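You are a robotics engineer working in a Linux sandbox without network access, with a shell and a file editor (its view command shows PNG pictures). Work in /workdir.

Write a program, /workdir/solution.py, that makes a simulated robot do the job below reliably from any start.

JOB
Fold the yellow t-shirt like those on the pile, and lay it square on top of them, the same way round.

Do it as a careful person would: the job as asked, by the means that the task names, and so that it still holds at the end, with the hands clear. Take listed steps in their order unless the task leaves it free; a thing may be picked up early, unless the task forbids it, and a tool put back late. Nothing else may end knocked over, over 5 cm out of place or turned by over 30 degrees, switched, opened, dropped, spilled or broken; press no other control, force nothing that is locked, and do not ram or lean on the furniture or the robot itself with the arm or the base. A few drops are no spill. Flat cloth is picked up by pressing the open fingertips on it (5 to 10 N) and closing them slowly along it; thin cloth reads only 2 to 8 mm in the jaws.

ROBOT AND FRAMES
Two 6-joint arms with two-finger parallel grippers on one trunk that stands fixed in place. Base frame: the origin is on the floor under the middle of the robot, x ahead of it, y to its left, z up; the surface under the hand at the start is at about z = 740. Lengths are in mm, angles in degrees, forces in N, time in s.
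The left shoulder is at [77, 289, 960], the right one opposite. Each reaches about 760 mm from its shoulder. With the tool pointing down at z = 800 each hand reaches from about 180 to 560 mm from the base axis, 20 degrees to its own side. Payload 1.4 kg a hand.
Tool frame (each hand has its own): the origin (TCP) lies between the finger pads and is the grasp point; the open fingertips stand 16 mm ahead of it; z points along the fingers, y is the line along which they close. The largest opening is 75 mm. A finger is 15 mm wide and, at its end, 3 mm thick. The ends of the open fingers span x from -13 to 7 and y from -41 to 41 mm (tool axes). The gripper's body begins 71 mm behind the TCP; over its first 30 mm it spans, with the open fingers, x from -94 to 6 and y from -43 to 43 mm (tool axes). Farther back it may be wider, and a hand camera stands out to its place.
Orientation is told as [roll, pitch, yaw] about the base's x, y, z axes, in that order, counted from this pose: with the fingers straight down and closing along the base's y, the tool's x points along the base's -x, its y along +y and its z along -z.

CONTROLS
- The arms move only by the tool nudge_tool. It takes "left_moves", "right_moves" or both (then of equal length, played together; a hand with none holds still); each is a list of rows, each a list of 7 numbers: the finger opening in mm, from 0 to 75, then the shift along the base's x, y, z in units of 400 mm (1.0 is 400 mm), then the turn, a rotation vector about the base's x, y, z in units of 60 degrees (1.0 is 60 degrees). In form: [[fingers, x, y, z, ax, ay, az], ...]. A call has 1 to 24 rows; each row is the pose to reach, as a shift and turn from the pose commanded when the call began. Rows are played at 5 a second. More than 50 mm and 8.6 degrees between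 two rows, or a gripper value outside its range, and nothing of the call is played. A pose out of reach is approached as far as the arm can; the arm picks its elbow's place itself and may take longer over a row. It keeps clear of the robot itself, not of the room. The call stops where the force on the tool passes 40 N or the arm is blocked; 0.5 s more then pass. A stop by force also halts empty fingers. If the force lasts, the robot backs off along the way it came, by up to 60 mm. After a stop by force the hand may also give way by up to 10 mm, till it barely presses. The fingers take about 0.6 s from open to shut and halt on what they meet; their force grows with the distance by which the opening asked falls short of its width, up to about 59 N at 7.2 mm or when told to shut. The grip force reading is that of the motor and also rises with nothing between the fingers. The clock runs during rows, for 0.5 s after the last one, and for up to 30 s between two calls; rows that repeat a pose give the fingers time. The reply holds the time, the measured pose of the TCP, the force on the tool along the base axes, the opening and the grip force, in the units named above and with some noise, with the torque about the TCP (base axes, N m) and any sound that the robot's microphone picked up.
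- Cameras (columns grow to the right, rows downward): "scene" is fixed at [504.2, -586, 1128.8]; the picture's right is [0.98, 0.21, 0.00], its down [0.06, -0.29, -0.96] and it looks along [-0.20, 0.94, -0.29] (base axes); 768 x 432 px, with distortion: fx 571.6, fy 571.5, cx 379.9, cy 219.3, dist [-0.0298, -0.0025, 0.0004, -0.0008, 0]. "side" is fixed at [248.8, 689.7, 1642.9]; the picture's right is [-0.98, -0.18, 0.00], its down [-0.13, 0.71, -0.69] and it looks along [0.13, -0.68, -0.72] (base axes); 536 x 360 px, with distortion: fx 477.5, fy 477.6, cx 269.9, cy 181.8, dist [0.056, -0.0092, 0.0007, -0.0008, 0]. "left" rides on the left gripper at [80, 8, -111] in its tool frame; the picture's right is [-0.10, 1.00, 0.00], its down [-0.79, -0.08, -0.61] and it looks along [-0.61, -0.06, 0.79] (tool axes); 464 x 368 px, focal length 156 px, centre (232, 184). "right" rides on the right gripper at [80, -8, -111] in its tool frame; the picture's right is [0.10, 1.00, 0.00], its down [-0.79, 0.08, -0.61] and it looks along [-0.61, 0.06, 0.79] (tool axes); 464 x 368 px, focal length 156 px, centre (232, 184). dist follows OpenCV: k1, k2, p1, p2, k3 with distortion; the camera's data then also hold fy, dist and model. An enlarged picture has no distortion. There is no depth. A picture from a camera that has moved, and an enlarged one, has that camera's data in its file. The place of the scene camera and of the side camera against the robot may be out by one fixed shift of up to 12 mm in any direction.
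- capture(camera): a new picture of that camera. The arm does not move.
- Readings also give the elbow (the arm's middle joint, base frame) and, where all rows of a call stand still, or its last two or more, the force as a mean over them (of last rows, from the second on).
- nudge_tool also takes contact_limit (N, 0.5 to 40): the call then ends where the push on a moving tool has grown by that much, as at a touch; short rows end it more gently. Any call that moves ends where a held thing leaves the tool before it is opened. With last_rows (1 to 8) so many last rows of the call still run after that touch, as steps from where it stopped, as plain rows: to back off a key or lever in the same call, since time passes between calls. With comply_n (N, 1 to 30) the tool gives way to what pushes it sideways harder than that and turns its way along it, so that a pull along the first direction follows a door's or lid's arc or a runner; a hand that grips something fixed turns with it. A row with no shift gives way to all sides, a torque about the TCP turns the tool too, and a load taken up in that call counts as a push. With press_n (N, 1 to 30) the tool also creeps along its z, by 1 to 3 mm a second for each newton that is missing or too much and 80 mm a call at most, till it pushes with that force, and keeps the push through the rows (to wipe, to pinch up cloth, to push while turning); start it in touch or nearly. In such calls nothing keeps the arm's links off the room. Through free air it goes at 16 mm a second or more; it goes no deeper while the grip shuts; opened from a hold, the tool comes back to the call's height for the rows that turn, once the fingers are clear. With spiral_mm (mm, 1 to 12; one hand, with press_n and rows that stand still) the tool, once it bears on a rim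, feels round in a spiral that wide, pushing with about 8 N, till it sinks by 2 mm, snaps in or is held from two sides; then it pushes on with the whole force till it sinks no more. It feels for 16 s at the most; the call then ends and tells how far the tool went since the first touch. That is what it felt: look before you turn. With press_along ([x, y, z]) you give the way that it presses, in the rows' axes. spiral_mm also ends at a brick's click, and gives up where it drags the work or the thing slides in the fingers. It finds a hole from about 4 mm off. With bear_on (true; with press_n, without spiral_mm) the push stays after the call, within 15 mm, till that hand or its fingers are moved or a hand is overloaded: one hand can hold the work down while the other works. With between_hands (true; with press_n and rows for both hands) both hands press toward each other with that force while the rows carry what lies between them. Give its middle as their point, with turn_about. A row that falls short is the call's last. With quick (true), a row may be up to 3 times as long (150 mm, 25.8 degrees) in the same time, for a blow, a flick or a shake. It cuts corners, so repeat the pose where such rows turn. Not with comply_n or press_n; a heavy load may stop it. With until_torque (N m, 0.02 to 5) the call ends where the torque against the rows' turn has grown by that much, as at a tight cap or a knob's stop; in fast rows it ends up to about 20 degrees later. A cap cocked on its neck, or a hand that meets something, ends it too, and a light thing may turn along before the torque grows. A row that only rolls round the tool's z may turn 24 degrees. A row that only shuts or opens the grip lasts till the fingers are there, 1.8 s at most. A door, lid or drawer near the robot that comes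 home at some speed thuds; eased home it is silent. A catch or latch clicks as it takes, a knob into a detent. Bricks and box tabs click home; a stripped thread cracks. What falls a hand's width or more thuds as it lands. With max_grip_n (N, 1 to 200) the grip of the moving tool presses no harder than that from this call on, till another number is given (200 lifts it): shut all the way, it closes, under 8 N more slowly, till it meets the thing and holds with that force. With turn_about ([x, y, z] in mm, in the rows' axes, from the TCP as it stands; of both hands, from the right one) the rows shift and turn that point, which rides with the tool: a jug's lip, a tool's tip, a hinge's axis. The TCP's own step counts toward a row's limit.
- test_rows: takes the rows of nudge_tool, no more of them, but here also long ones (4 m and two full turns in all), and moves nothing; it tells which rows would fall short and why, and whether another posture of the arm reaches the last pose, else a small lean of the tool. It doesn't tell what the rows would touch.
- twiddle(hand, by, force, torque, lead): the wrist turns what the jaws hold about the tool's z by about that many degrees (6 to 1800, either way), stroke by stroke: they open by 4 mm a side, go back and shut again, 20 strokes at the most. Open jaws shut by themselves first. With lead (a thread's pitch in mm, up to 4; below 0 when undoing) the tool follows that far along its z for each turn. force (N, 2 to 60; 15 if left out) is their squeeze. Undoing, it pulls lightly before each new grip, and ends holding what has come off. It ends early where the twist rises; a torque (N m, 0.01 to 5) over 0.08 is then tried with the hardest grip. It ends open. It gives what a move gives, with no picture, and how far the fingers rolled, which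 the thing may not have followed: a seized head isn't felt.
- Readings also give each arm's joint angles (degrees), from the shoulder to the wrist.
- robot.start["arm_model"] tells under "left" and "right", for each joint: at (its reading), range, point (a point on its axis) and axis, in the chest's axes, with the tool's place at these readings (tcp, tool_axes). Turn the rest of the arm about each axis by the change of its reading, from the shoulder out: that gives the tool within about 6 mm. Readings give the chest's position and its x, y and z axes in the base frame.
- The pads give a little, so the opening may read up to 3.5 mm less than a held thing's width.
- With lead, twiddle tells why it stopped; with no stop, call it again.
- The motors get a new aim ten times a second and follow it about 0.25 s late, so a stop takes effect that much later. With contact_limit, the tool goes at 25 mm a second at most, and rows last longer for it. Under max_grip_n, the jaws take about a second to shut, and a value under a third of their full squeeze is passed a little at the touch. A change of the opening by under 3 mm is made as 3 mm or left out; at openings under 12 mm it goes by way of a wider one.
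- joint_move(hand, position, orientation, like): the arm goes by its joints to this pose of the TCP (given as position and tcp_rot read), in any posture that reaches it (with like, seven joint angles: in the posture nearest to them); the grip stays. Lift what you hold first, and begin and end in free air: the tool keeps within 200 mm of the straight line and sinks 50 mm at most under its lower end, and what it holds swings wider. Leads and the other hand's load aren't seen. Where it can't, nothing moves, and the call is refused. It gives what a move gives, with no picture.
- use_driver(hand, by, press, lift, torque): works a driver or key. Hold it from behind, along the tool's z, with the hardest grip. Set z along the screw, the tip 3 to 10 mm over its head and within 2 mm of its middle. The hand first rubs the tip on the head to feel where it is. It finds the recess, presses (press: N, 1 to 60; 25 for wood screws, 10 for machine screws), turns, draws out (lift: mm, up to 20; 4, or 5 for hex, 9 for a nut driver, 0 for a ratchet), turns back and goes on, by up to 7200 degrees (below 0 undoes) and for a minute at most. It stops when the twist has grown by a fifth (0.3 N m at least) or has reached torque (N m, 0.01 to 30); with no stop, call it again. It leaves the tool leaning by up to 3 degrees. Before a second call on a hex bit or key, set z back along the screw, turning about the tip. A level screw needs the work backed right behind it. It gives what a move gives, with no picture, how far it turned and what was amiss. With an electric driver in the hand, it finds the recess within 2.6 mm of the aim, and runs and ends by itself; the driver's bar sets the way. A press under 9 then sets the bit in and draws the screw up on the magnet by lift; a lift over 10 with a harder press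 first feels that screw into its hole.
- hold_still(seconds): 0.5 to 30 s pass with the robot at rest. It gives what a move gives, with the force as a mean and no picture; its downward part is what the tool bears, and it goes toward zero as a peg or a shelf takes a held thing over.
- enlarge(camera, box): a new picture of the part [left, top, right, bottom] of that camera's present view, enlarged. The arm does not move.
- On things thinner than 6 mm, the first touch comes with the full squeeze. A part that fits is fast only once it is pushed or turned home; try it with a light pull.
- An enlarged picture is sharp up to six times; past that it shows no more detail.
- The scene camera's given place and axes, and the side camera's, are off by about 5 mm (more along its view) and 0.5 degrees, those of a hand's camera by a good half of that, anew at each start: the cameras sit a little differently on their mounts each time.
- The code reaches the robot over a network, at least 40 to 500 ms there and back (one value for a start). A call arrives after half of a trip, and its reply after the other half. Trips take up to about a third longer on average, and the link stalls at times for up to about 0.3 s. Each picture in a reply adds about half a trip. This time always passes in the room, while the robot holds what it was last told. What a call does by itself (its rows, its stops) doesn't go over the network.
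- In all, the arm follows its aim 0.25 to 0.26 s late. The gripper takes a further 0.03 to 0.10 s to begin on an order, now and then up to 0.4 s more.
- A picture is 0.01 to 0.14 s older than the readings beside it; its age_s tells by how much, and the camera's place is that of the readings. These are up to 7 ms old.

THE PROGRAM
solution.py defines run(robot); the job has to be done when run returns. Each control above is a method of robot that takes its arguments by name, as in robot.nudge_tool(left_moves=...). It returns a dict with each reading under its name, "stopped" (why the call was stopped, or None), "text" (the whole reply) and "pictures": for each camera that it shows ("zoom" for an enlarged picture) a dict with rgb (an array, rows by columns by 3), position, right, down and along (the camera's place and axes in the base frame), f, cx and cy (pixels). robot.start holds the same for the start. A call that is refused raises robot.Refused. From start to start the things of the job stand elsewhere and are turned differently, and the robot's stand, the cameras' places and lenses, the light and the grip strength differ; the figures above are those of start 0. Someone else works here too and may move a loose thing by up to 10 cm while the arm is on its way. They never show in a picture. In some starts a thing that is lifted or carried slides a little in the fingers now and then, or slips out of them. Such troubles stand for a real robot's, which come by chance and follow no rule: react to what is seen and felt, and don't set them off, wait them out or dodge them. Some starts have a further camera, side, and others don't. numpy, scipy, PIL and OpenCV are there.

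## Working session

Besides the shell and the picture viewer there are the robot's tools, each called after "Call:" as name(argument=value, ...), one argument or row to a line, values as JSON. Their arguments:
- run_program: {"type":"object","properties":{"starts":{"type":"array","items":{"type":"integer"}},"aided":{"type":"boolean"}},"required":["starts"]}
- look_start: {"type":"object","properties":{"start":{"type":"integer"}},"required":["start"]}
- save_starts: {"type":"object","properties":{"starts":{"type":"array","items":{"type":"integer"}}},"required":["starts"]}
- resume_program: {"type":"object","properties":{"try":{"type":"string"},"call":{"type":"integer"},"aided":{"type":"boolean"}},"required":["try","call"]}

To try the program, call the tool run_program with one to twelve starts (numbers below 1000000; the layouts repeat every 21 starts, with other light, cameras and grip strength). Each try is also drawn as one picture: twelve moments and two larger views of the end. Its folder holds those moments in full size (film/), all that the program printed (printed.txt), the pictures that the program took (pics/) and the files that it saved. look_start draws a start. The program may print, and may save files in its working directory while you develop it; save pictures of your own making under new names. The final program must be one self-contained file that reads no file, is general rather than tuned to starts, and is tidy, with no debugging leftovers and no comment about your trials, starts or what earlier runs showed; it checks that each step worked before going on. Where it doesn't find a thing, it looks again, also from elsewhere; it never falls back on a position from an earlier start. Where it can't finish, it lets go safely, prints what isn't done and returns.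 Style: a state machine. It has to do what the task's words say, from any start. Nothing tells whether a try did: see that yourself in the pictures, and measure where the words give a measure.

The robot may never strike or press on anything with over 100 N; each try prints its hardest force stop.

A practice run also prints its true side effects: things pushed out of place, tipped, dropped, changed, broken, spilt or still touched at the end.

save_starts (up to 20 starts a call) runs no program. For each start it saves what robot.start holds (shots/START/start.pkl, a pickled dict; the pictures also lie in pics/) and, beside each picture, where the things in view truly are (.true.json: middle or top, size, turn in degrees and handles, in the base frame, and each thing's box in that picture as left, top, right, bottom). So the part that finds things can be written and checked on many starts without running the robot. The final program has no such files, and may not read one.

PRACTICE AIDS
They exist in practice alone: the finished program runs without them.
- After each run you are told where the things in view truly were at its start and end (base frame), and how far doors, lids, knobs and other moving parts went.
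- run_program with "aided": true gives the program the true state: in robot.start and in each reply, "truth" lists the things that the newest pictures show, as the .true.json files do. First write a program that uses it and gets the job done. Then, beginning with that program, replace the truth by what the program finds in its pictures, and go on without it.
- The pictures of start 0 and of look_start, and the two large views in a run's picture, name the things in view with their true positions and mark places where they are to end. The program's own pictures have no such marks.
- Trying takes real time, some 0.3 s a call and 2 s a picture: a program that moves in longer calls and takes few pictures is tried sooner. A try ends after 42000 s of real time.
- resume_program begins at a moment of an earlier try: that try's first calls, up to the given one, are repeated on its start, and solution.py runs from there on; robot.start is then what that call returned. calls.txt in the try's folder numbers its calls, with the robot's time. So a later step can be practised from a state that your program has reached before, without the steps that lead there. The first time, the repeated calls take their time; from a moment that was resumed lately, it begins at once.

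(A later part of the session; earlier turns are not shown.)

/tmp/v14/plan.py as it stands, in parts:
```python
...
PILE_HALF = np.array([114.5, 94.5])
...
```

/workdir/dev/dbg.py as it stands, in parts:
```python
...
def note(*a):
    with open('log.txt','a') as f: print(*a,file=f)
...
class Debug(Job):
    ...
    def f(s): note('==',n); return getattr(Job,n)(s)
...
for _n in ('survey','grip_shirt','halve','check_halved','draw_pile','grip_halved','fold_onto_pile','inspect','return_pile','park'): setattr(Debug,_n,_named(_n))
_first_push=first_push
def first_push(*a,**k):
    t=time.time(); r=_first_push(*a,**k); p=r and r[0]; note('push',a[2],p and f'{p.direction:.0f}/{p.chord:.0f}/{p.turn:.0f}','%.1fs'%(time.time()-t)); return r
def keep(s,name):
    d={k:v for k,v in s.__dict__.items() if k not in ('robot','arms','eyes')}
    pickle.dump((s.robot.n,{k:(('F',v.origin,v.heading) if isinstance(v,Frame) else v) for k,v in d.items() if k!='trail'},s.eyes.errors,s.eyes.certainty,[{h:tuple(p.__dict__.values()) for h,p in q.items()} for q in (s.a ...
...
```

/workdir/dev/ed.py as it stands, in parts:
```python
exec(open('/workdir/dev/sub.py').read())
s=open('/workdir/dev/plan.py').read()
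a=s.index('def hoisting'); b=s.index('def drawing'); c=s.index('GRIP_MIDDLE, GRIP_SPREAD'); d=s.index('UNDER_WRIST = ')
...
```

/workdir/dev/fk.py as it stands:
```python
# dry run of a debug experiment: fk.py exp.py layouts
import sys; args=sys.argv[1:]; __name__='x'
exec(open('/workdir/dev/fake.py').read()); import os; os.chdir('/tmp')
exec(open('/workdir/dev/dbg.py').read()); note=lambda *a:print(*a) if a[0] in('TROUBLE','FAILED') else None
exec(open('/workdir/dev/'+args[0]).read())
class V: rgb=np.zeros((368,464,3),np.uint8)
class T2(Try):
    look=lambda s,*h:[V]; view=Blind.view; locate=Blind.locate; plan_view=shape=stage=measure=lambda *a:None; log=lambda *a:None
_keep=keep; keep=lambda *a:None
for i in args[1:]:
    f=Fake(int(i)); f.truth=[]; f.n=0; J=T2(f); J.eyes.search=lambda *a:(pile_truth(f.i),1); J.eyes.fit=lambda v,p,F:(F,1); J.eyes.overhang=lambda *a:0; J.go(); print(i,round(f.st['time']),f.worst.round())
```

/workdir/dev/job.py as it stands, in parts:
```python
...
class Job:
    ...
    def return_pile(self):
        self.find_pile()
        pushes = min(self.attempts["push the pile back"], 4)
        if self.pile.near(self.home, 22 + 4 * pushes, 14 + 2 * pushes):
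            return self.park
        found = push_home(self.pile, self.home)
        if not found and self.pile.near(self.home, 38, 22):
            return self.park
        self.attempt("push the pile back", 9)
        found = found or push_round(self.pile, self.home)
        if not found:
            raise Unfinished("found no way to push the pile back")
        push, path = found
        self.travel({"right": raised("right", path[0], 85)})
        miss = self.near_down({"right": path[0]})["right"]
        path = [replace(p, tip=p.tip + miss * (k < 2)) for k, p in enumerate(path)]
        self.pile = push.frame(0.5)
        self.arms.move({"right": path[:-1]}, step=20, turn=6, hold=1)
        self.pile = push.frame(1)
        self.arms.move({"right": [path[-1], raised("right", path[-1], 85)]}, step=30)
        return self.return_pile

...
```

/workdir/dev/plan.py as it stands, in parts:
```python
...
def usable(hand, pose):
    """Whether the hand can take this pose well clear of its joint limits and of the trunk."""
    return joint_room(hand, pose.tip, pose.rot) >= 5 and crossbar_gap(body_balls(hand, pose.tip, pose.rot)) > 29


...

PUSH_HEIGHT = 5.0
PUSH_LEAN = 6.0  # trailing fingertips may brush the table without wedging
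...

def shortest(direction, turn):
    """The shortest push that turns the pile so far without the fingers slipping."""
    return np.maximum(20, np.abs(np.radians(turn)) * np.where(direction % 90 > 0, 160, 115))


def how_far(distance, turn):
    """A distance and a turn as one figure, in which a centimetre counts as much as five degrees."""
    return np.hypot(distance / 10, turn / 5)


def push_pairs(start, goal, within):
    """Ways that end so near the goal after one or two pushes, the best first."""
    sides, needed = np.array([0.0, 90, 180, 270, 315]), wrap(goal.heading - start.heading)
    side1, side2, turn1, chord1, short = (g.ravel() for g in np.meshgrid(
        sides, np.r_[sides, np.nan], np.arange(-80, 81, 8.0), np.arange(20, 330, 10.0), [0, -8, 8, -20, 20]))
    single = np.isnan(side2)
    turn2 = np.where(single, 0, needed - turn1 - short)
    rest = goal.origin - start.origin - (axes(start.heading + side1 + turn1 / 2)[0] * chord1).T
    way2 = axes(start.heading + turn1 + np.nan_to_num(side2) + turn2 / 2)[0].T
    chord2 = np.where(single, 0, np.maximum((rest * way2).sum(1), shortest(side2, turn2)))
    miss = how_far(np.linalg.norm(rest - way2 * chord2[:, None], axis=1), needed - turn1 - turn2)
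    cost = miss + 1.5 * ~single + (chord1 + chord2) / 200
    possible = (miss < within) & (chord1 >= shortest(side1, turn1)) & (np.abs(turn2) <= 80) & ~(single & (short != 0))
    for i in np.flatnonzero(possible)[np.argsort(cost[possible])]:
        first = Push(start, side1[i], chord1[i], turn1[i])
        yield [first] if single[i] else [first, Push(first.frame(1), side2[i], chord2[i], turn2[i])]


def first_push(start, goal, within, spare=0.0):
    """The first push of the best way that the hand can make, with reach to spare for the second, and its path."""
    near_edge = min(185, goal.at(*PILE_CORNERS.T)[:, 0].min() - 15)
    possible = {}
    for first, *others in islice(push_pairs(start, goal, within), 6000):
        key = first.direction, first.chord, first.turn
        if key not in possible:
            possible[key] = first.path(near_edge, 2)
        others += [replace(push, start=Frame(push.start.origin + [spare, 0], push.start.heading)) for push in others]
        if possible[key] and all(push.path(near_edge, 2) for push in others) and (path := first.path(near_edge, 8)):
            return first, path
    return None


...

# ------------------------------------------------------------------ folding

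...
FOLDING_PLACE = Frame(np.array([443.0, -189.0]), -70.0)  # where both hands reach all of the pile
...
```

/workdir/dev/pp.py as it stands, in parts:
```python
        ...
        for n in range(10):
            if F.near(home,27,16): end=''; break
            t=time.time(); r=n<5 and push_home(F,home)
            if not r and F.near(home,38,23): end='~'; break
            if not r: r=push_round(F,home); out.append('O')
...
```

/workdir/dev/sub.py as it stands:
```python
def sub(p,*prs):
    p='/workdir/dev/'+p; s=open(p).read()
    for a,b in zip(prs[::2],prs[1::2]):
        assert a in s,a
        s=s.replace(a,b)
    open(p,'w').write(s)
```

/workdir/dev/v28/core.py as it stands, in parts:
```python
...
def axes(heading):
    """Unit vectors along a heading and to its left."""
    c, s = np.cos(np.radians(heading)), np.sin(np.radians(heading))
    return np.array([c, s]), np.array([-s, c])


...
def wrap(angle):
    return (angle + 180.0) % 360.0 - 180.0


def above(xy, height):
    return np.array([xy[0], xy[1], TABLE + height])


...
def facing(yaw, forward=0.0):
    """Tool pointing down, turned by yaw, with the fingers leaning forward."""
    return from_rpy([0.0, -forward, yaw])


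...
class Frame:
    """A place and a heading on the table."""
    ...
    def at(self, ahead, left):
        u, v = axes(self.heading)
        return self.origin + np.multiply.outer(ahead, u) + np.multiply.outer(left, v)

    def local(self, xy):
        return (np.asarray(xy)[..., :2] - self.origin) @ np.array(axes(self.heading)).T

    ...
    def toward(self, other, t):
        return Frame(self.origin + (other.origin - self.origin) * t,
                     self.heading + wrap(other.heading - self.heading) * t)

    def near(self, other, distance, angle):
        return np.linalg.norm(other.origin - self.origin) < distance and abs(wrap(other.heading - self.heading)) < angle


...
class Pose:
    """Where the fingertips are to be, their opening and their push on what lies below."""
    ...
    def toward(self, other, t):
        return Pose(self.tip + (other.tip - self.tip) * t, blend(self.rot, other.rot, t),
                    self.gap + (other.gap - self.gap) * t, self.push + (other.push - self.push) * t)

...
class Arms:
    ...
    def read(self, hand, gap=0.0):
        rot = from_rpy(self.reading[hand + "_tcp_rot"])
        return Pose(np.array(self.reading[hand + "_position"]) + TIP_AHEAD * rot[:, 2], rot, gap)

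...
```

View /workdir/dev/t.png

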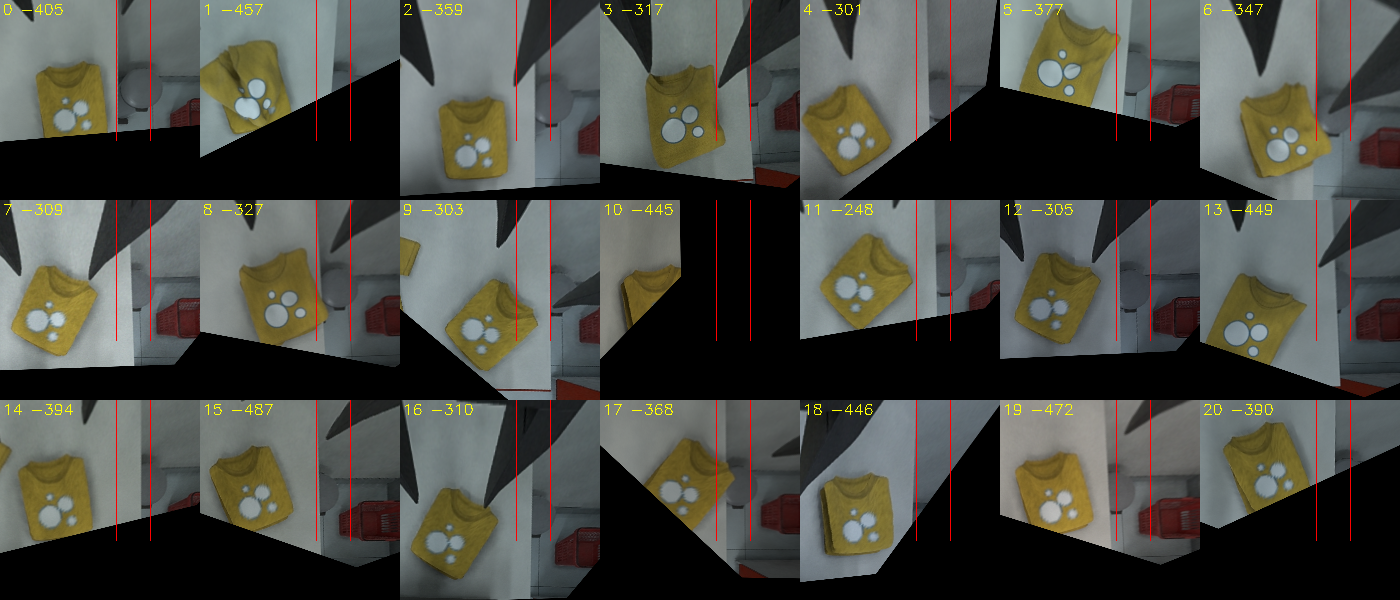

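```bash
cd /workdir; python3 - <<'E'
s=open('/workdir/dev/plan.py').read()
a=s.index('PUSH_HEIGHT = '); b=s.index('def shortest(')
s=s[:a]+'''PUSH_HEIGHT = 7.0
PUSH_LEAN = 4.0  # trailing fingertips may brush the table without wedging
PILE_CORNERS = PILE_HALF * np.array([[1, 1], [1, -1], [-1, -1], [-1, 1]])


@dataclass(frozen=True)
class Push:
    """A push square to one side of the pile, or astride a corner, which takes it along an arc."""
    start: Frame
    direction: float
    chord: float
    turn: float

    def frame(self, t):
        way = axes(self.start.heading + self.direction + self.turn * t / 2)[0]
        part = t * np.sinc(self.turn * t / 360) / np.sinc(self.turn / 360)
        return Frame(self.start.origin + way * self.chord * part, self.start.heading + self.turn * t)

    def pose(self, t, back=0.0):
        """The straight edges of the right hand's fingers against both shirts of the pile; None if out of reach."""
        side = Frame(self.frame(t).origin, self.frame(t).heading + self.direction)
        corners = side.local(self.frame(t).at(*PILE_CORNERS.T))
        ahead, left = corners[corners[:, 0].argmin()]
        if self.direction % 90:
            place = side.at(ahead + 30 - back, left)
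        else:
            place = side.at(ahead - 7 - back, np.clip(-100 * self.turn / self.chord, -35, 35))
        poses = (Pose(above(place, PUSH_HEIGHT + back / 6), facing(side.heading + 180, lean), 75.0)
                 for lean in (PUSH_LEAN, 7) + (11, 15) * (back > 0))
        return next((pose for pose in poses if usable("right", pose)), None)

    def path(self, bounds, steps):
        """Poses from before the touch to after it; None if out of reach, or if the pile would pass the least x and y."""
        if np.any([self.frame(t).at(*PILE_CORNERS.T) < bounds for t in (0.35, 0.7, 1)]):
            return None
        stations = [(0, 56 if self.direction % 90 else 40)] + [(t, 0) for t in np.linspace(0, 1, steps + 1)] + [(1, 22)]
        poses = list(takewhile(bool, (self.pose(t, back) for t, back in stations)))
        return poses if len(poses) == len(stations) else None


'''+s[b:]
a=s.index('def first_push('); b=s.index('# ------------------------------------------------------------------ folding')
s=s[:a]+'''def first_push(start, goal, home, within, spare=0.0):
    """The first push of the best way that the hand can make, with reach to spare for the second, and its path."""
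    clear_of_trunk = min(185, home.at(*PILE_CORNERS.T)[:, 0].min() - 15)
    on_table = min(home.origin[1] - 175, start.at(*PILE_CORNERS.T)[:, 1].min())
    bounds, possible = np.array([clear_of_trunk, on_table]), {}
    for first, *others in islice(push_pairs(start, goal, within), 6000):
        key = first.direction, first.chord, first.turn
        if key not in possible:
            possible[key] = first.path(bounds, 2)
        others += [replace(push, start=Frame(push.start.origin + [spare, 0], push.start.heading)) for push in others]
        if possible[key] and all(push.path(bounds, 2) for push in others) and (path := first.path(bounds, 8)):
            return first, path
    return None


def push_home(pile, home):
    """A push on a way that ends at the pile's home, or a little short of it: too far is hard to mend."""
    short = home.toward(FOLDING_PLACE, 0.04)
    return first_push(pile, short, home, 2.2, spare=20) or first_push(pile, short, home, 2.6)


def push_round(pile, home):
    """A push to where the hand gets at every side of the pile, or else any that brings it nearer its home."""
    roomy = Frame(np.array([450.0, home.origin[1] - 40]), home.heading)
    present = how_far(np.linalg.norm(home.origin - pile.origin), wrap(home.heading - pile.heading))
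    return (not pile.near(roomy, 40, 20) and first_push(pile, roomy, home, 3)) or first_push(pile, home, home, present - 1)


'''+s[b:]
open('/workdir/dev/plan.py','w').write(s)
exec(open('/workdir/dev/sub.py').read())
sub('pp.py','''            if F.near(home,27,16): end=''; break
            t=time.time(); r=n<5 and push_home(F,home)
            if not r and F.near(home,38,23)''','''            if F.near(home,22+4*min(n,4),14+2*min(n,4)): end=''; break
            t=time.time(); r=push_home(F,home)
            if not r and F.near(home,38,22)''')
sub('dbg.py',"note('push',a[2],","note('push',a[3],")
E
(timeout 560 python3 dev/pp.py 1 12 0 1 2 3 4 5 6 7 8 9 10 > /tmp/a.txt & timeout 560 python3 dev/pp.py 1 12 11 12 13 14 15 16 17 18 19 20 > /tmp/b.txt; wait); cat /tmp/a.txt /tmp/b.txt
```

```text
0 2 3 3 2 3 3 2 2 2 2 3 4 1s | 1 4 3 3 3 3 3 2 3 3 4 3 4 4s | 2 2 1 2 2 2 2 1 1 2 2 2 3 0s | 3 2 3 3 2 2 2 3 2 2 2 2 4 0s | 4 2 2 4 2 2 2 2 2 4 2 3 2 0s | 5 3 3 3 3 3 3 4 3 3 3 3 3 3s | 6 3 2 2 1 2 2 2 3 2 2 2 2 0s | 7 1 1 2 1 1 1 1 1 1 1 1 1 0s | 8 2 2 2 1 3 2 2 1 2 2 2 2 0s | 9 2 2 2 2 2 3 2 2 4 2 4 4 0s | 10 2 2 2 2 2 2 2 2 2 3 2 2 0s |    11 O 315/80/24(424 -277 -41) O
   11 O 315/70/24(435 -281 -50) O
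11 4 3 3 4 3 4 4 4 1X 1X 4 5 4s | 12 2 2 2 1 2 2 1 2 2 2 2 2 0s | 13 2 2 2 2 2 2 2 2 3 2 2 2 0s | 14 2 2 2 3 2 2 2 3 2 2 2 2 0s |    15 O 315/200/48(457 -394 -21) 90/50/24(470 -350 -9) 270/120/24(467 -469 1) 90/20/0(465 -450 -2) 90/30/8(458 -422 5) 270/50/8(472 -470 8)
15 3 3 3 3 3 3 3 3 6 3 3 4 5s | 16 2 2 2 2 2 2 2 2 2 2 2 1 0s | 17 2 2 2 2 2 2 2 2 2 2 2 2 0s | 18 2 2 3 3 3 3 2 3 2 2 2 2 0s | 19 2 3 4 3 3 4 3 2 3 2 3 2 5s | 20 2 2 2 2 1 1 2 2 2 1 1 1 0s | 
```

```bash
cd /workdir; python3 - <<'E'
s=open('/workdir/dev/plan.py').read()
a=s.index('def first_push('); b=s.index('# ------------------------------------------------------------------ folding')
s=s[:a]+'''def bounds_for(pile, home):
    """The least x and y for the pile's corners, which keep it clear of the trunk and on the table."""
    return np.array([min(185, home.at(*PILE_CORNERS.T)[:, 0].min() - 15),
                     min(home.origin[1] - 175, pile.at(*PILE_CORNERS.T)[:, 1].min())])


def push_home(pile, home, within, spare=0.0):
    """The first push of the best way that the hand can make, with reach to spare for the second, and its path.

    The way ends a little short of the pile's home, because too far is hard to mend.
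    """
    bounds, possible = bounds_for(pile, home), {}
    for first, *others in islice(push_pairs(pile, home.toward(FOLDING_PLACE, 0.04), within), 6000):
        key = first.direction, first.chord, first.turn
        if key not in possible:
            possible[key] = first.path(bounds, 2)
        others += [replace(push, start=Frame(push.start.origin + [spare, 0], push.start.heading)) for push in others]
        if possible[key] and all(push.path(bounds, 2) for push in others) and (path := first.path(bounds, 8)):
            return first, path
    return None


def push_round(pile, home):
    """A push after which two more take the pile home, or else any that brings it nearer, and its path."""
    def remaining(frame):
        return how_far(np.linalg.norm(home.origin - frame.origin), wrap(home.heading - frame.heading))

    pushes = [Push(pile, side, chord, turn) for side in PUSH_SIDES for chord in (50, 90, 140, 200)
              for turn in range(-64, 65, 16) if chord >= shortest(side, turn)]
    for push in sorted(pushes, key=lambda option: remaining(option.frame(1)))[:60]:
        path = push.path(bounds_for(pile, home), 8)
        if path and push_home(push.frame(1), home, 1.8):
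            return push, path
    return push_home(pile, home, remaining(pile) - 1)


'''+s[b:]
open('/workdir/dev/plan.py','w').write(s)
exec(open('/workdir/dev/sub.py').read())
sub('plan.py','''    sides, needed = np.array([0.0, 90, 180, 270, 315]), wrap(goal.heading - start.heading)
''','''    needed = wrap(goal.heading - start.heading)
''','sides, np.r_[sides, np.nan]','PUSH_SIDES, np.r_[PUSH_SIDES, np.nan]','PUSH_HEIGHT = 7.0\n','PUSH_SIDES = 0.0, 90.0, 180.0, 270.0, 315.0  # directions from the pile\'s heading\nPUSH_HEIGHT = 7.0\n')
sub('job.py','push_home(self.pile, self.home)','push_home(self.pile, self.home, 2.2, spare=20) or push_home(self.pile, self.home, 2.6)')
sub('pp.py','r=push_home(F,home)','r=push_home(F,home,2.2,20) or push_home(F,home,2.6)')
s=open('/workdir/dev/dbg.py').read(); a=s.index('_first_push='); b=s.index('def keep')
s=s[:a]+'''def _logged(f):
    def g(*a,**k):
        t=time.time(); r=f(*a,**k); p=r and r[0]
        if p and a[2:3]!=(1.8,): note('push',f.__name__,f'{p.direction:.0f}/{p.chord:.0f}/{p.turn:.0f}','%.1fs'%(time.time()-t))
        return r
    return g
push_home,push_round=_logged(push_home),_logged(push_round)
'''+s[b:]; open('/workdir/dev/dbg.py','w').write(s)
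E
(timeout 570 python3 dev/pp.py 2 14 11 1 4 9 > /tmp/a.txt & timeout 570 python3 dev/pp.py 2 14 15 5 19 0 > /tmp/b.txt; wait); cat /tmp/a.txt /tmp/b.txt
```

```text
11 5 5 4 4 3 3 5 3 4 3 4 3 5 3 3s | 1 3 3 2 3 3 4 2 4 3 3 3 3 3 4 2s | 4 2 2 2 4 2 2 2 4 2 2 2 2 2 2 0s | 9 2 2 2 2 5 5 3 3 2 2 2 2 2 2 2s | 15 4 3 3 4 3 3 3 3 3 3 4 5 3 3 2s | 5 3 3 3 3 3 3 3 3 3 3 3 3 3 3 3s | 19 2 4 3 2 3 3 3 3 4 3 2 2 3 3 2s | 0 3 3 3 3 3 3 3 2 3 3 3 2 3 2 2s | 
```

```bash
cd /workdir; for s in 2100 2101 2102 2103 2104 2105 2106 2107 2108 2111 2115 2119; do sed -n '/== grip_halved/,/== fold/p' runs/029_start$s/log.txt | grep -E '^see pile' | cut -c1-130; done; grep -c '== draw_pile' runs/029_start*/log.txt | cut -d: -f2 | tr '\n' ' '; sed -n '/== draw_pile/,/== grip_halved/p' runs/029_start2108/log.txt | grep -E '^see pile' | cut -c1-130; python3 dev/fk.py e18.py 11; dev/mk.sh dev/core.py dev/see.py dev/plan.py dev/job.py dev/dbg.py dev/e18.py
```

```text
see pile #40 None 0.29 0.44
see pile #41 None 0.26 0.51
see pile #48 None 0.25 0.46
see pile #48 None 0.25 0.49
see pile #48 None 0.29 0.00
see pile #40 None 0.25
see pile #40 None 0.25 0.00
see pile #40 None 0.25 0.40
see pile #48 None 0.25 0.67
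see pile #40 None 0.29 0.00
see pile #41 None 0.24
see pile #41 None 0.26 0.51
3 3 4 4 4 3 3 3 4 3 3 3 see pile #19 (450 -327 2) 0.89 1.00 moved (-5 1 -2) true (1 0 -3) (2 -3 -1)
see pile #21 (452 -327 3) 0.80 0.99 moved (2 0 1) true (-1 0 -4) (1 -3 -2)
see pile #27 (451 -203 -25) 0.87 0.97 moved (14 -6 13) true (-2 3 -2) (3 -3 -0)
see pile #29 (451 -207 -25) 0.81 0.91 moved (2 -4 -1) true (-4 7 -2) (1 0 0)
see pile #35 (432 -199 -60) 0.88 0.99 moved (5 -14 10) true (-4 -0 -2) (0 -1 -0)
see pile #37 (429 -201 -63) 0.80 0.88 moved (1 -3 -3) true (-6 3 1) (-1 3 3)
see pile #43 (436 -194 -64) 0.87 0.97 moved (2 -8 6) true (-3 -1 -2) (-1 -1 0)
11 168 [ 4.  2. 24. 42.]
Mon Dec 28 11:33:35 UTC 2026
```

Call:
run_program(
  starts=[4200,4209,4210,4211,4212,4213,4214,4215,4216,4217,4218,4220],
  aided=true,
)

```text
start 4200: the program ran to its end; ended at 198 s after 79 calls; force stops 0; side effects: none; picture: runs/033_start4200/film.png
truly, at the start (base frame, mm): yellow t-shirt middle [469.0, 71.0, 742.0], its own corners (two of the hem, then the upper outer ends) [[229.0, 225.0, 742.0], [247.0, -107.0, 742.0], [597.0, -175.0, 743.0], [570.0, 329.0, 743.0]], the middle of its top edge [672.0, 82.0, 742.0], 100% lying open; folded yellow t-shirt middle [460.0, -405.0, 771.0], turned -65.0 degrees; folded yellow t-shirt middle [457.0, -405.0, 750.0], turned -67.0 degrees
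truly, at the end (base frame, mm): yellow t-shirt middle [453.0, -401.0, 797.0], its own corners (two of the hem, then the upper outer ends) [[533.0, -417.0, 783.0], [533.0, -405.0, 788.0], [477.0, -348.0, 797.0], [472.0, -445.0, 783.0]], the middle of its top edge [559.0, -379.0, 786.0], 25% lying open; folded yellow t-shirt middle [457.0, -397.0, 771.0], turned -75.0 degrees; folded yellow t-shirt middle [458.0, -390.0, 750.0], turned -77.0 degrees

start 4209: the program ran to its end; ended at 212 s after 79 calls; force stops 0; side effects: none; picture: runs/033_start4209/film.png
truly, at the start (base frame, mm): yellow t-shirt middle [472.0, 26.0, 742.0], its own corners (two of the hem, then the upper outer ends) [[209.0, 136.0, 742.0], [284.0, -188.0, 742.0], [641.0, -193.0, 743.0], [527.0, 298.0, 743.0]], the middle of its top edge [670.0, 72.0, 742.0], 100% lying open; folded yellow t-shirt middle [426.0, -308.0, 771.0], turned -86.0 degrees; folded yellow t-shirt middle [427.0, -303.0, 750.0], turned -89.0 degrees
truly, at the end (base frame, mm): yellow t-shirt middle [404.0, -328.0, 794.0], its own corners (two of the hem, then the upper outer ends) [[491.0, -340.0, 783.0], [499.0, -381.0, 783.0], [441.0, -293.0, 792.0], [415.0, -368.0, 783.0]], the middle of its top edge [510.0, -353.0, 783.0], 27% lying open; folded yellow t-shirt middle [413.0, -330.0, 771.0], turned -95.0 degrees; folded yellow t-shirt middle [413.0, -333.0, 750.0], turned -99.0 degrees

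start 4210: the program ran to its end; ended at 179 s after 72 calls; force stops 0; side effects: none; picture: runs/033_start4210/film.png
truly, at the start (base frame, mm): yellow t-shirt middle [434.0, -86.0, 742.0], its own corners (two of the hem, then the upper outer ends) [[187.0, 56.0, 742.0], [221.0, -275.0, 742.0], [574.0, -325.0, 743.0], [521.0, 177.0, 743.0]], the middle of its top edge [636.0, -64.0, 742.0], 100% lying open; folded yellow t-shirt middle [433.0, -454.0, 771.0], turned -79.0 degrees; folded yellow t-shirt middle [432.0, -445.0, 750.0], turned -82.0 degrees
truly, at the end (base frame, mm): yellow t-shirt middle [427.0, -437.0, 796.0], its own corners (two of the hem, then the upper outer ends) [[519.0, -428.0, 783.0], [530.0, -464.0, 783.0], [445.0, -401.0, 795.0], [445.0, -482.0, 783.0]], the middle of its top edge [536.0, -434.0, 784.0], 26% lying open; folded yellow t-shirt middle [431.0, -436.0, 771.0], turned -83.0 degrees; folded yellow t-shirt middle [432.0, -429.0, 750.0], turned -85.0 degrees

start 4211: the program ran to its end; ended at 258 s after 85 calls; force stops 0; side effects: none; picture: runs/033_start4211/film.png
truly, at the start (base frame, mm): yellow t-shirt middle [507.0, 160.0, 742.0], its own corners (two of the hem, then the upper outer ends) [[230.0, 227.0, 742.0], [355.0, -81.0, 742.0], [708.0, -31.0, 742.0], [518.0, 437.0, 742.0]], the middle of its top edge [695.0, 236.0, 742.0], 100% lying open; folded yellow t-shirt middle [539.0, -257.0, 771.0], turned -78.0 degrees; folded yellow t-shirt middle [538.0, -248.0, 750.0], turned -81.0 degrees
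truly, at the end (base frame, mm): yellow t-shirt middle [510.0, -250.0, 794.0], its own corners (two of the hem, then the upper outer ends) [[593.0, -259.0, 783.0], [619.0, -277.0, 783.0], [537.0, -203.0, 799.0], [520.0, -307.0, 783.0]], the middle of its top edge [619.0, -246.0, 785.0], 26% lying open; folded yellow t-shirt middle [516.0, -254.0, 771.0], turned -84.0 degrees; folded yellow t-shirt middle [517.0, -249.0, 750.0], turned -84.0 degrees

start 4212: the program ran to its end; ended at 172 s after 71 calls; force stops 0; side effects: none; picture: runs/033_start4212/film.png
truly, at the start (base frame, mm): yellow t-shirt middle [485.0, 157.0, 742.0], its own corners (two of the hem, then the upper outer ends) [[276.0, 351.0, 742.0], [235.0, 20.0, 742.0], [568.0, -107.0, 743.0], [630.0, 393.0, 743.0]], the middle of its top edge [686.0, 132.0, 742.0], 100% lying open; folded yellow t-shirt middle [452.0, -314.0, 771.0], turned -116.0 degrees; folded yellow t-shirt middle [451.0, -305.0, 750.0], turned -118.0 degrees
truly, at the end (base frame, mm): yellow t-shirt middle [443.0, -318.0, 797.0], its own corners (two of the hem, then the upper outer ends) [[508.0, -373.0, 783.0], [492.0, -393.0, 787.0], [487.0, -290.0, 803.0], [455.0, -357.0, 783.0]], the middle of its top edge [540.0, -370.0, 787.0], 26% lying open; folded yellow t-shirt middle [447.0, -322.0, 771.0], turned -115.0 degrees; folded yellow t-shirt middle [446.0, -314.0, 750.0], turned -117.0 degrees

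start 4213: the program ran to its end; ended at 164 s after 63 calls; force stops 0; side effects: none; picture: runs/033_start4213/film.png
truly, at the start (base frame, mm): yellow t-shirt middle [541.0, -59.0, 742.0], its own corners (two of the hem, then the upper outer ends) [[301.0, 95.0, 742.0], [319.0, -238.0, 742.0], [670.0, -304.0, 743.0], [642.0, 199.0, 743.0]], the middle of its top edge [744.0, -48.0, 742.0], 100% lying open; folded yellow t-shirt middle [385.0, -458.0, 771.0], turned -117.0 degrees; folded yellow t-shirt middle [383.0, -449.0, 750.0], turned -120.0 degrees
truly, at the end (base frame, mm): yellow t-shirt middle [365.0, -445.0, 796.0], its own corners (two of the hem, then the upper outer ends) [[437.0, -493.0, 783.0], [433.0, -537.0, 783.0], [419.0, -432.0, 799.0], [356.0, -499.0, 783.0]], the middle of its top edge [456.0, -501.0, 784.0], 26% lying open; folded yellow t-shirt middle [378.0, -451.0, 771.0], turned -122.0 degrees; folded yellow t-shirt middle [376.0, -444.0, 750.0], turned -124.0 degrees

start 4214: the program ran to its end; ended at 203 s after 77 calls; force stops 0; side effects: none; picture: runs/033_start4214/film.png
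truly, at the start (base frame, mm): yellow t-shirt middle [496.0, -11.0, 742.0], its own corners (two of the hem, then the upper outer ends) [[268.0, 160.0, 742.0], [261.0, -173.0, 742.0], [606.0, -266.0, 743.0], [614.0, 239.0, 743.0]], the middle of its top edge [699.0, -15.0, 742.0], 100% lying open; folded yellow t-shirt middle [449.0, -402.0, 771.0], turned -81.0 degrees; folded yellow t-shirt middle [449.0, -394.0, 750.0], turned -84.0 degrees
truly, at the end (base frame, mm): yellow t-shirt middle [426.0, -392.0, 794.0], its own corners (two of the hem, then the upper outer ends) [[513.0, -403.0, 783.0], [541.0, -444.0, 794.0], [461.0, -350.0, 791.0], [419.0, -438.0, 782.0]], the middle of its top edge [532.0, -381.0, 792.0], 27% lying open; folded yellow t-shirt middle [443.0, -389.0, 771.0], turned -84.0 degrees; folded yellow t-shirt middle [445.0, -386.0, 750.0], turned -88.0 degrees

start 4215: the program ran to its end; ended at 206 s after 78 calls; force stops 0; side effects: none; picture: runs/033_start4215/film.png
truly, at the start (base frame, mm): yellow t-shirt middle [515.0, -30.0, 742.0], its own corners (two of the hem, then the upper outer ends) [[267.0, 111.0, 742.0], [303.0, -220.0, 742.0], [656.0, -268.0, 743.0], [602.0, 234.0, 743.0]], the middle of its top edge [717.0, -8.0, 742.0], 100% lying open; folded yellow t-shirt middle [484.0, -490.0, 771.0], turned -69.0 degrees; folded yellow t-shirt middle [482.0, -487.0, 750.0], turned -71.0 degrees
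truly, at the end (base frame, mm): yellow t-shirt middle [484.0, -467.0, 795.0], its own corners (two of the hem, then the upper outer ends) [[574.0, -461.0, 783.0], [588.0, -490.0, 783.0], [506.0, -430.0, 792.0], [502.0, -508.0, 782.0]], the middle of its top edge [591.0, -460.0, 786.0], 27% lying open; folded yellow t-shirt middle [485.0, -466.0, 771.0], turned -81.0 degrees; folded yellow t-shirt middle [487.0, -459.0, 750.0], turned -81.0 degrees

start 4216: the program ran to its end; ended at 151 s after 63 calls; force stops 0; side effects: none; picture: runs/033_start4216/film.png
truly, at the start (base frame, mm): yellow t-shirt middle [471.0, 116.0, 742.0], its own corners (two of the hem, then the upper outer ends) [[214.0, 239.0, 742.0], [272.0, -88.0, 742.0], [628.0, -112.0, 743.0], [540.0, 384.0, 743.0]], the middle of its top edge [671.0, 151.0, 742.0], 100% lying open; folded yellow t-shirt middle [344.0, -319.0, 771.0], turned -120.0 degrees; folded yellow t-shirt middle [342.0, -310.0, 750.0], turned -122.0 degrees
truly, at the end (base frame, mm): yellow t-shirt middle [341.0, -307.0, 797.0], its own corners (two of the hem, then the upper outer ends) [[411.0, -362.0, 783.0], [400.0, -412.0, 790.0], [374.0, -282.0, 801.0], [339.0, -358.0, 782.0]], the middle of its top edge [418.0, -368.0, 788.0], 25% lying open; folded yellow t-shirt middle [346.0, -313.0, 771.0], turned -120.0 degrees; folded yellow t-shirt middle [344.0, -306.0, 750.0], turned -123.0 degrees

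start 4217: the program ran to its end; ended at 205 s after 71 calls; force stops 0; side effects: none; picture: runs/033_start4217/film.png
truly, at the start (base frame, mm): yellow t-shirt middle [519.0, 61.0, 742.0], its own corners (two of the hem, then the upper outer ends) [[250.0, 156.0, 742.0], [343.0, -164.0, 742.0], [699.0, -150.0, 743.0], [559.0, 335.0, 743.0]], the middle of its top edge [714.0, 117.0, 742.0], 100% lying open; folded yellow t-shirt middle [465.0, -377.0, 771.0], turned -114.0 degrees; folded yellow t-shirt middle [463.0, -368.0, 750.0], turned -117.0 degrees
truly, at the end (base frame, mm): yellow t-shirt middle [469.0, -366.0, 795.0], its own corners (two of the hem, then the upper outer ends) [[536.0, -406.0, 783.0], [551.0, -462.0, 782.0], [513.0, -344.0, 799.0], [464.0, -408.0, 783.0]], the middle of its top edge [570.0, -409.0, 790.0], 27% lying open; folded yellow t-shirt middle [471.0, -368.0, 771.0], turned -108.0 degrees; folded yellow t-shirt middle [470.0, -364.0, 750.0], turned -110.0 degrees

start 4218: the program ran to its end; ended at 181 s after 72 calls; force stops 0; side effects: none; picture: runs/033_start4218/film.png
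truly, at the start (base frame, mm): yellow t-shirt middle [484.0, -5.0, 742.0], its own corners (two of the hem, then the upper outer ends) [[257.0, 168.0, 742.0], [248.0, -165.0, 742.0], [592.0, -261.0, 743.0], [606.0, 244.0, 743.0]], the middle of its top edge [687.0, -11.0, 742.0], 100% lying open; folded yellow t-shirt middle [407.0, -454.0, 771.0], turned -83.0 degrees; folded yellow t-shirt middle [407.0, -446.0, 750.0], turned -85.0 degrees
truly, at the end (base frame, mm): yellow t-shirt middle [424.0, -436.0, 797.0], its own corners (two of the hem, then the upper outer ends) [[509.0, -455.0, 783.0], [505.0, -483.0, 786.0], [457.0, -387.0, 791.0], [444.0, -485.0, 783.0]], the middle of its top edge [525.0, -464.0, 788.0], 25% lying open; folded yellow t-shirt middle [420.0, -442.0, 771.0], turned -91.0 degrees; folded yellow t-shirt middle [419.0, -441.0, 750.0], turned -94.0 degrees

start 4220: the program ran to its end; ended at 196 s after 71 calls; force stops 0; side effects: none; picture: runs/033_start4220/film.png
truly, at the start (base frame, mm): yellow t-shirt middle [463.0, -2.0, 742.0], its own corners (two of the hem, then the upper outer ends) [[190.0, 80.0, 742.0], [298.0, -235.0, 742.0], [654.0, -203.0, 743.0], [488.0, 273.0, 743.0]], the middle of its top edge [655.0, 64.0, 742.0], 100% lying open; folded yellow t-shirt middle [444.0, -389.0, 771.0], turned -95.0 degrees; folded yellow t-shirt middle [442.0, -390.0, 750.0], turned -97.0 degrees
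truly, at the end (base frame, mm): yellow t-shirt middle [428.0, -399.0, 796.0], its own corners (two of the hem, then the upper outer ends) [[486.0, -447.0, 783.0], [499.0, -471.0, 783.0], [483.0, -391.0, 793.0], [417.0, -447.0, 783.0]], the middle of its top edge [529.0, -439.0, 783.0], 27% lying open; folded yellow t-shirt middle [438.0, -401.0, 771.0], turned -111.0 degrees; folded yellow t-shirt middle [437.0, -395.0, 750.0], turned -113.0 degrees
```

```bash
cd /workdir; python3 dev/sm.py 033; python3 dev/pv.py 033 6 end; dev/lg.sh 033 '^(TROUBLE|FAILED|STOP|END|OFF)'; grep -l "Not done" runs/033_*/printed.txt; wc -l dev/core.py dev/see.py dev/plan.py dev/job.py
```

```text
    gapL/R  |  hang: L, Rz, hem, slv                        | print        ag over | corners FR FL RL RR                    | neck    slvRz top
4200 7.3 3.7 | -140    1  338  343   37  -36  102  -26   44 |    8    5    0   84    6 |   84  -94  104   67 -100   69  -95  -85 |  102   -7  827
4209 5.3 5.7 | -140    1  337  346   41   -5  115  -28   31 |    3    0   -7   81   10 |   81 -100  102   83  -99  101 -113  -81 |   97  -16  824
4210 4.5 6.0 | -144   -1  331  344   57   -9  117   -9   11 |    8   -1   -6   84    4 |   87  -97  109   80  -97   74  -94  -89 |  104  -10  829
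4211 4.6 6.8 | -134    4  340  344   36   11   94  -37   42 |    9   11   -5   87    8 |   86  -95  105   85  -87  104  -99  -75 |  102   -4  819
4212 3.6 5.9 | -139    3  338  345   41  -14  101  -22   52 |    5    3   -6   86    6 |   98  -88  102   69 -104   63  -95  -81 |  104   -4  823
4213 7.1 4.9 | -142   -9  339  346   33  -13  107  -41   33 |   -1    6   -2   82   12 |   86  -86   92   88 -106   64 -111  -84 |   92   -1  839
4214 5.4 7.0 | -137   -4  337  345   41    6   98  -48   42 |  -11    5    0   86   10 |   92  -94   91   75 -110   94 -101  -89 |   89   -4  820
4215 4.8 5.1 | -138   -3  339  344   48  -16  111  -18   28 |    9    5   -2   97    6 |   96  -96  105   83 -100   84  -96  -82 |  104  -15  824
4216 3.5 4.6 | -140   -3  338  346   41   25  104  -18   42 |    4   13   -5   70    2 |   90  -84  104   82  -89   93  -94  -86 |   90  -13  827
4217 3.5 5.1 | -140   -1  337  342   37    6   95  -35   54 |    7    9   -1   94    8 |  102  -95  110   71  -91   96  -96  -87 |  107   -8  821
4218 4.2 6.0 | -142    6  336  344   51    9  110   -8   49 |   14   12  -11   81    6 |   92  -94  119   74  -92   75  -93  -71 |  104  -21  829
4220 6.5 7.9 | -142    0  339  345   39    3  113  -24   19 |    0    4   -3   88   12 |   82 -105  100   86 -115   75 -103  -83 |   98   -2  822
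mean        | -140    0  337  344   42   -3  106  -26   37 |    5    6   -4   85    8 |   90  -94  104   79  -99   83  -99  -83 |   99   -9  825
sd          |    3    4    2    1    7   15    7   12   13 |    6    4    3    7    3 |    6    6    7    7    8   14    6    5 |    6    6    5
## 4200 0
OFF pile err (-2 -9 -1) stack (-2 -9 -1) print (12 -7 -5) 1.00 over 2 own [68 -39 71 -27 32 42 2 -50] cor [-97 -84 79 -101 112 59 -98 70] neck [103 -9] c [-5 -3] 797.0 top 827.0
END (8 18 -12) (4 12 -10)
## 4209 9
OFF pile err (1 -2 -3) stack (1 -2 -3) print (11 -4 -2) 0.91 over 6 own [79 -3 90 -43 25 39 5 -38] cor [83 -101 101 85 -101 97 -112 -81] neck [99 -14] c [-9 1] 794.0 top 823.0
END (-15 -26 -13) (-15 -23 -9)
## 4210 10
OFF pile err (-2 -2 -1) stack (-2 -2 -1) print (11 -0 -5) 0.96 over 6 own [88 -3 95 -40 18 33 8 -47] cor [-95 -88 87 -98 111 80 -96 77] neck [104 -11] c [-4 -1] 796.0 top 827.0
END (5 23 -7) (2 17 -5)
## 4211 11
OFF pile err (11 -1 -4) stack (11 -1 -4) print (15 3 -3) 0.98 over -0 own [76 -13 100 -34 26 49 -2 -53] cor [-100 -75 87 -95 105 86 -85 107] neck [103 -3] c [-6 5] 794.0 top 818.0
END (-25 15 -6) (-27 10 -6)
## 4212 12
OFF pile err (4 5 -2) stack (4 5 -2) print (13 -2 -6) 0.95 over 6 own [77 -20 71 -45 23 46 22 -28] cor [97 -88 102 70 -94 74 -96 -80] neck [105 -4] c [-5 2] 797.0 top 823.0
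END (-7 -7 -1) (-3 -14 1)
## 4213 13
OFF pile err (-1 -5 0) stack (-1 -5 0) print (1 0 -4) 0.75 over 4 own [72 -4 92 -44 25 38 7 -52] cor [77 -96 92 88 -106 64 -111 -85] neck [93 -1] c [-14 -2] 796.0 top 839.0
END (-16 12 -7) (-11 7 -5)
## 4214 14
OFF pile err (-7 -4 0) stack (-7 -4 0) print (-10 -1 1) 0.92 over 4 own [68 -21 92 -65 22 37 -29 -46] cor [-100 -91 95 -93 90 78 -112 93] neck [89 -1] c [-17 -1] 794.0 top 819.0
END (3 19 -6) (0 16 -2)
## 4215 15
OFF pile err (-5 -4 3) stack (-5 -4 3) print (12 -2 -2) 0.96 over 10 own [89 -9 98 -40 26 32 10 -44] cor [-94 -82 98 -92 104 88 -101 85] neck [106 -11] c [-1 -1] 795.0 top 823.0
END (14 26 -12) (9 20 -12)
## 4216 16
OFF pile err (4 -1 -1) stack (4 -1 -1) print (7 6 -5) 0.80 over 2 own [81 -10 96 -59 9 41 16 -42] cor [90 -83 103 84 -90 92 -94 -88] neck [90 -12] c [-7 3] 797.0 top 826.0
END (-7 11 -3) (-2 6 -0)
## 4217 17
OFF pile err (-1 -4 -2) stack (-1 -4 -2) print (15 -3 -1) 1.00 over 14 own [74 -16 105 -65 33 36 6 -40] cor [101 -98 110 70 -90 97 -97 -87] neck [107 -8] c [-3 1] 795.0 top 821.0
END (-3 15 4) (-0 12 6)
## 4218 18
OFF pile err (2 5 -3) stack (2 5 -3) print (25 -4 -9) 0.92 over 8 own [89 -11 86 -40 36 56 25 -43] cor [92 -95 120 76 -91 75 -95 -71] neck [105 -20] c [4 6] 797.0 top 828.0
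END (9 15 -12) (10 14 -9)
## 4220 20
OFF pile err (-7 -2 -1) stack (-7 -2 -1) print (3 6 -2) 0.95 over 10 own [61 -26 82 -43 38 25 -3 -50] cor [81 -106 100 85 -115 76 -104 -83] neck [99 -3] c [-10 -2] 796.0 top 822.0
END (-2 -11 -18) (-1 -17 -16)
  309 dev/core.py
  201 dev/see.py
  288 dev/plan.py
  265 dev/job.py
 1063 total
```

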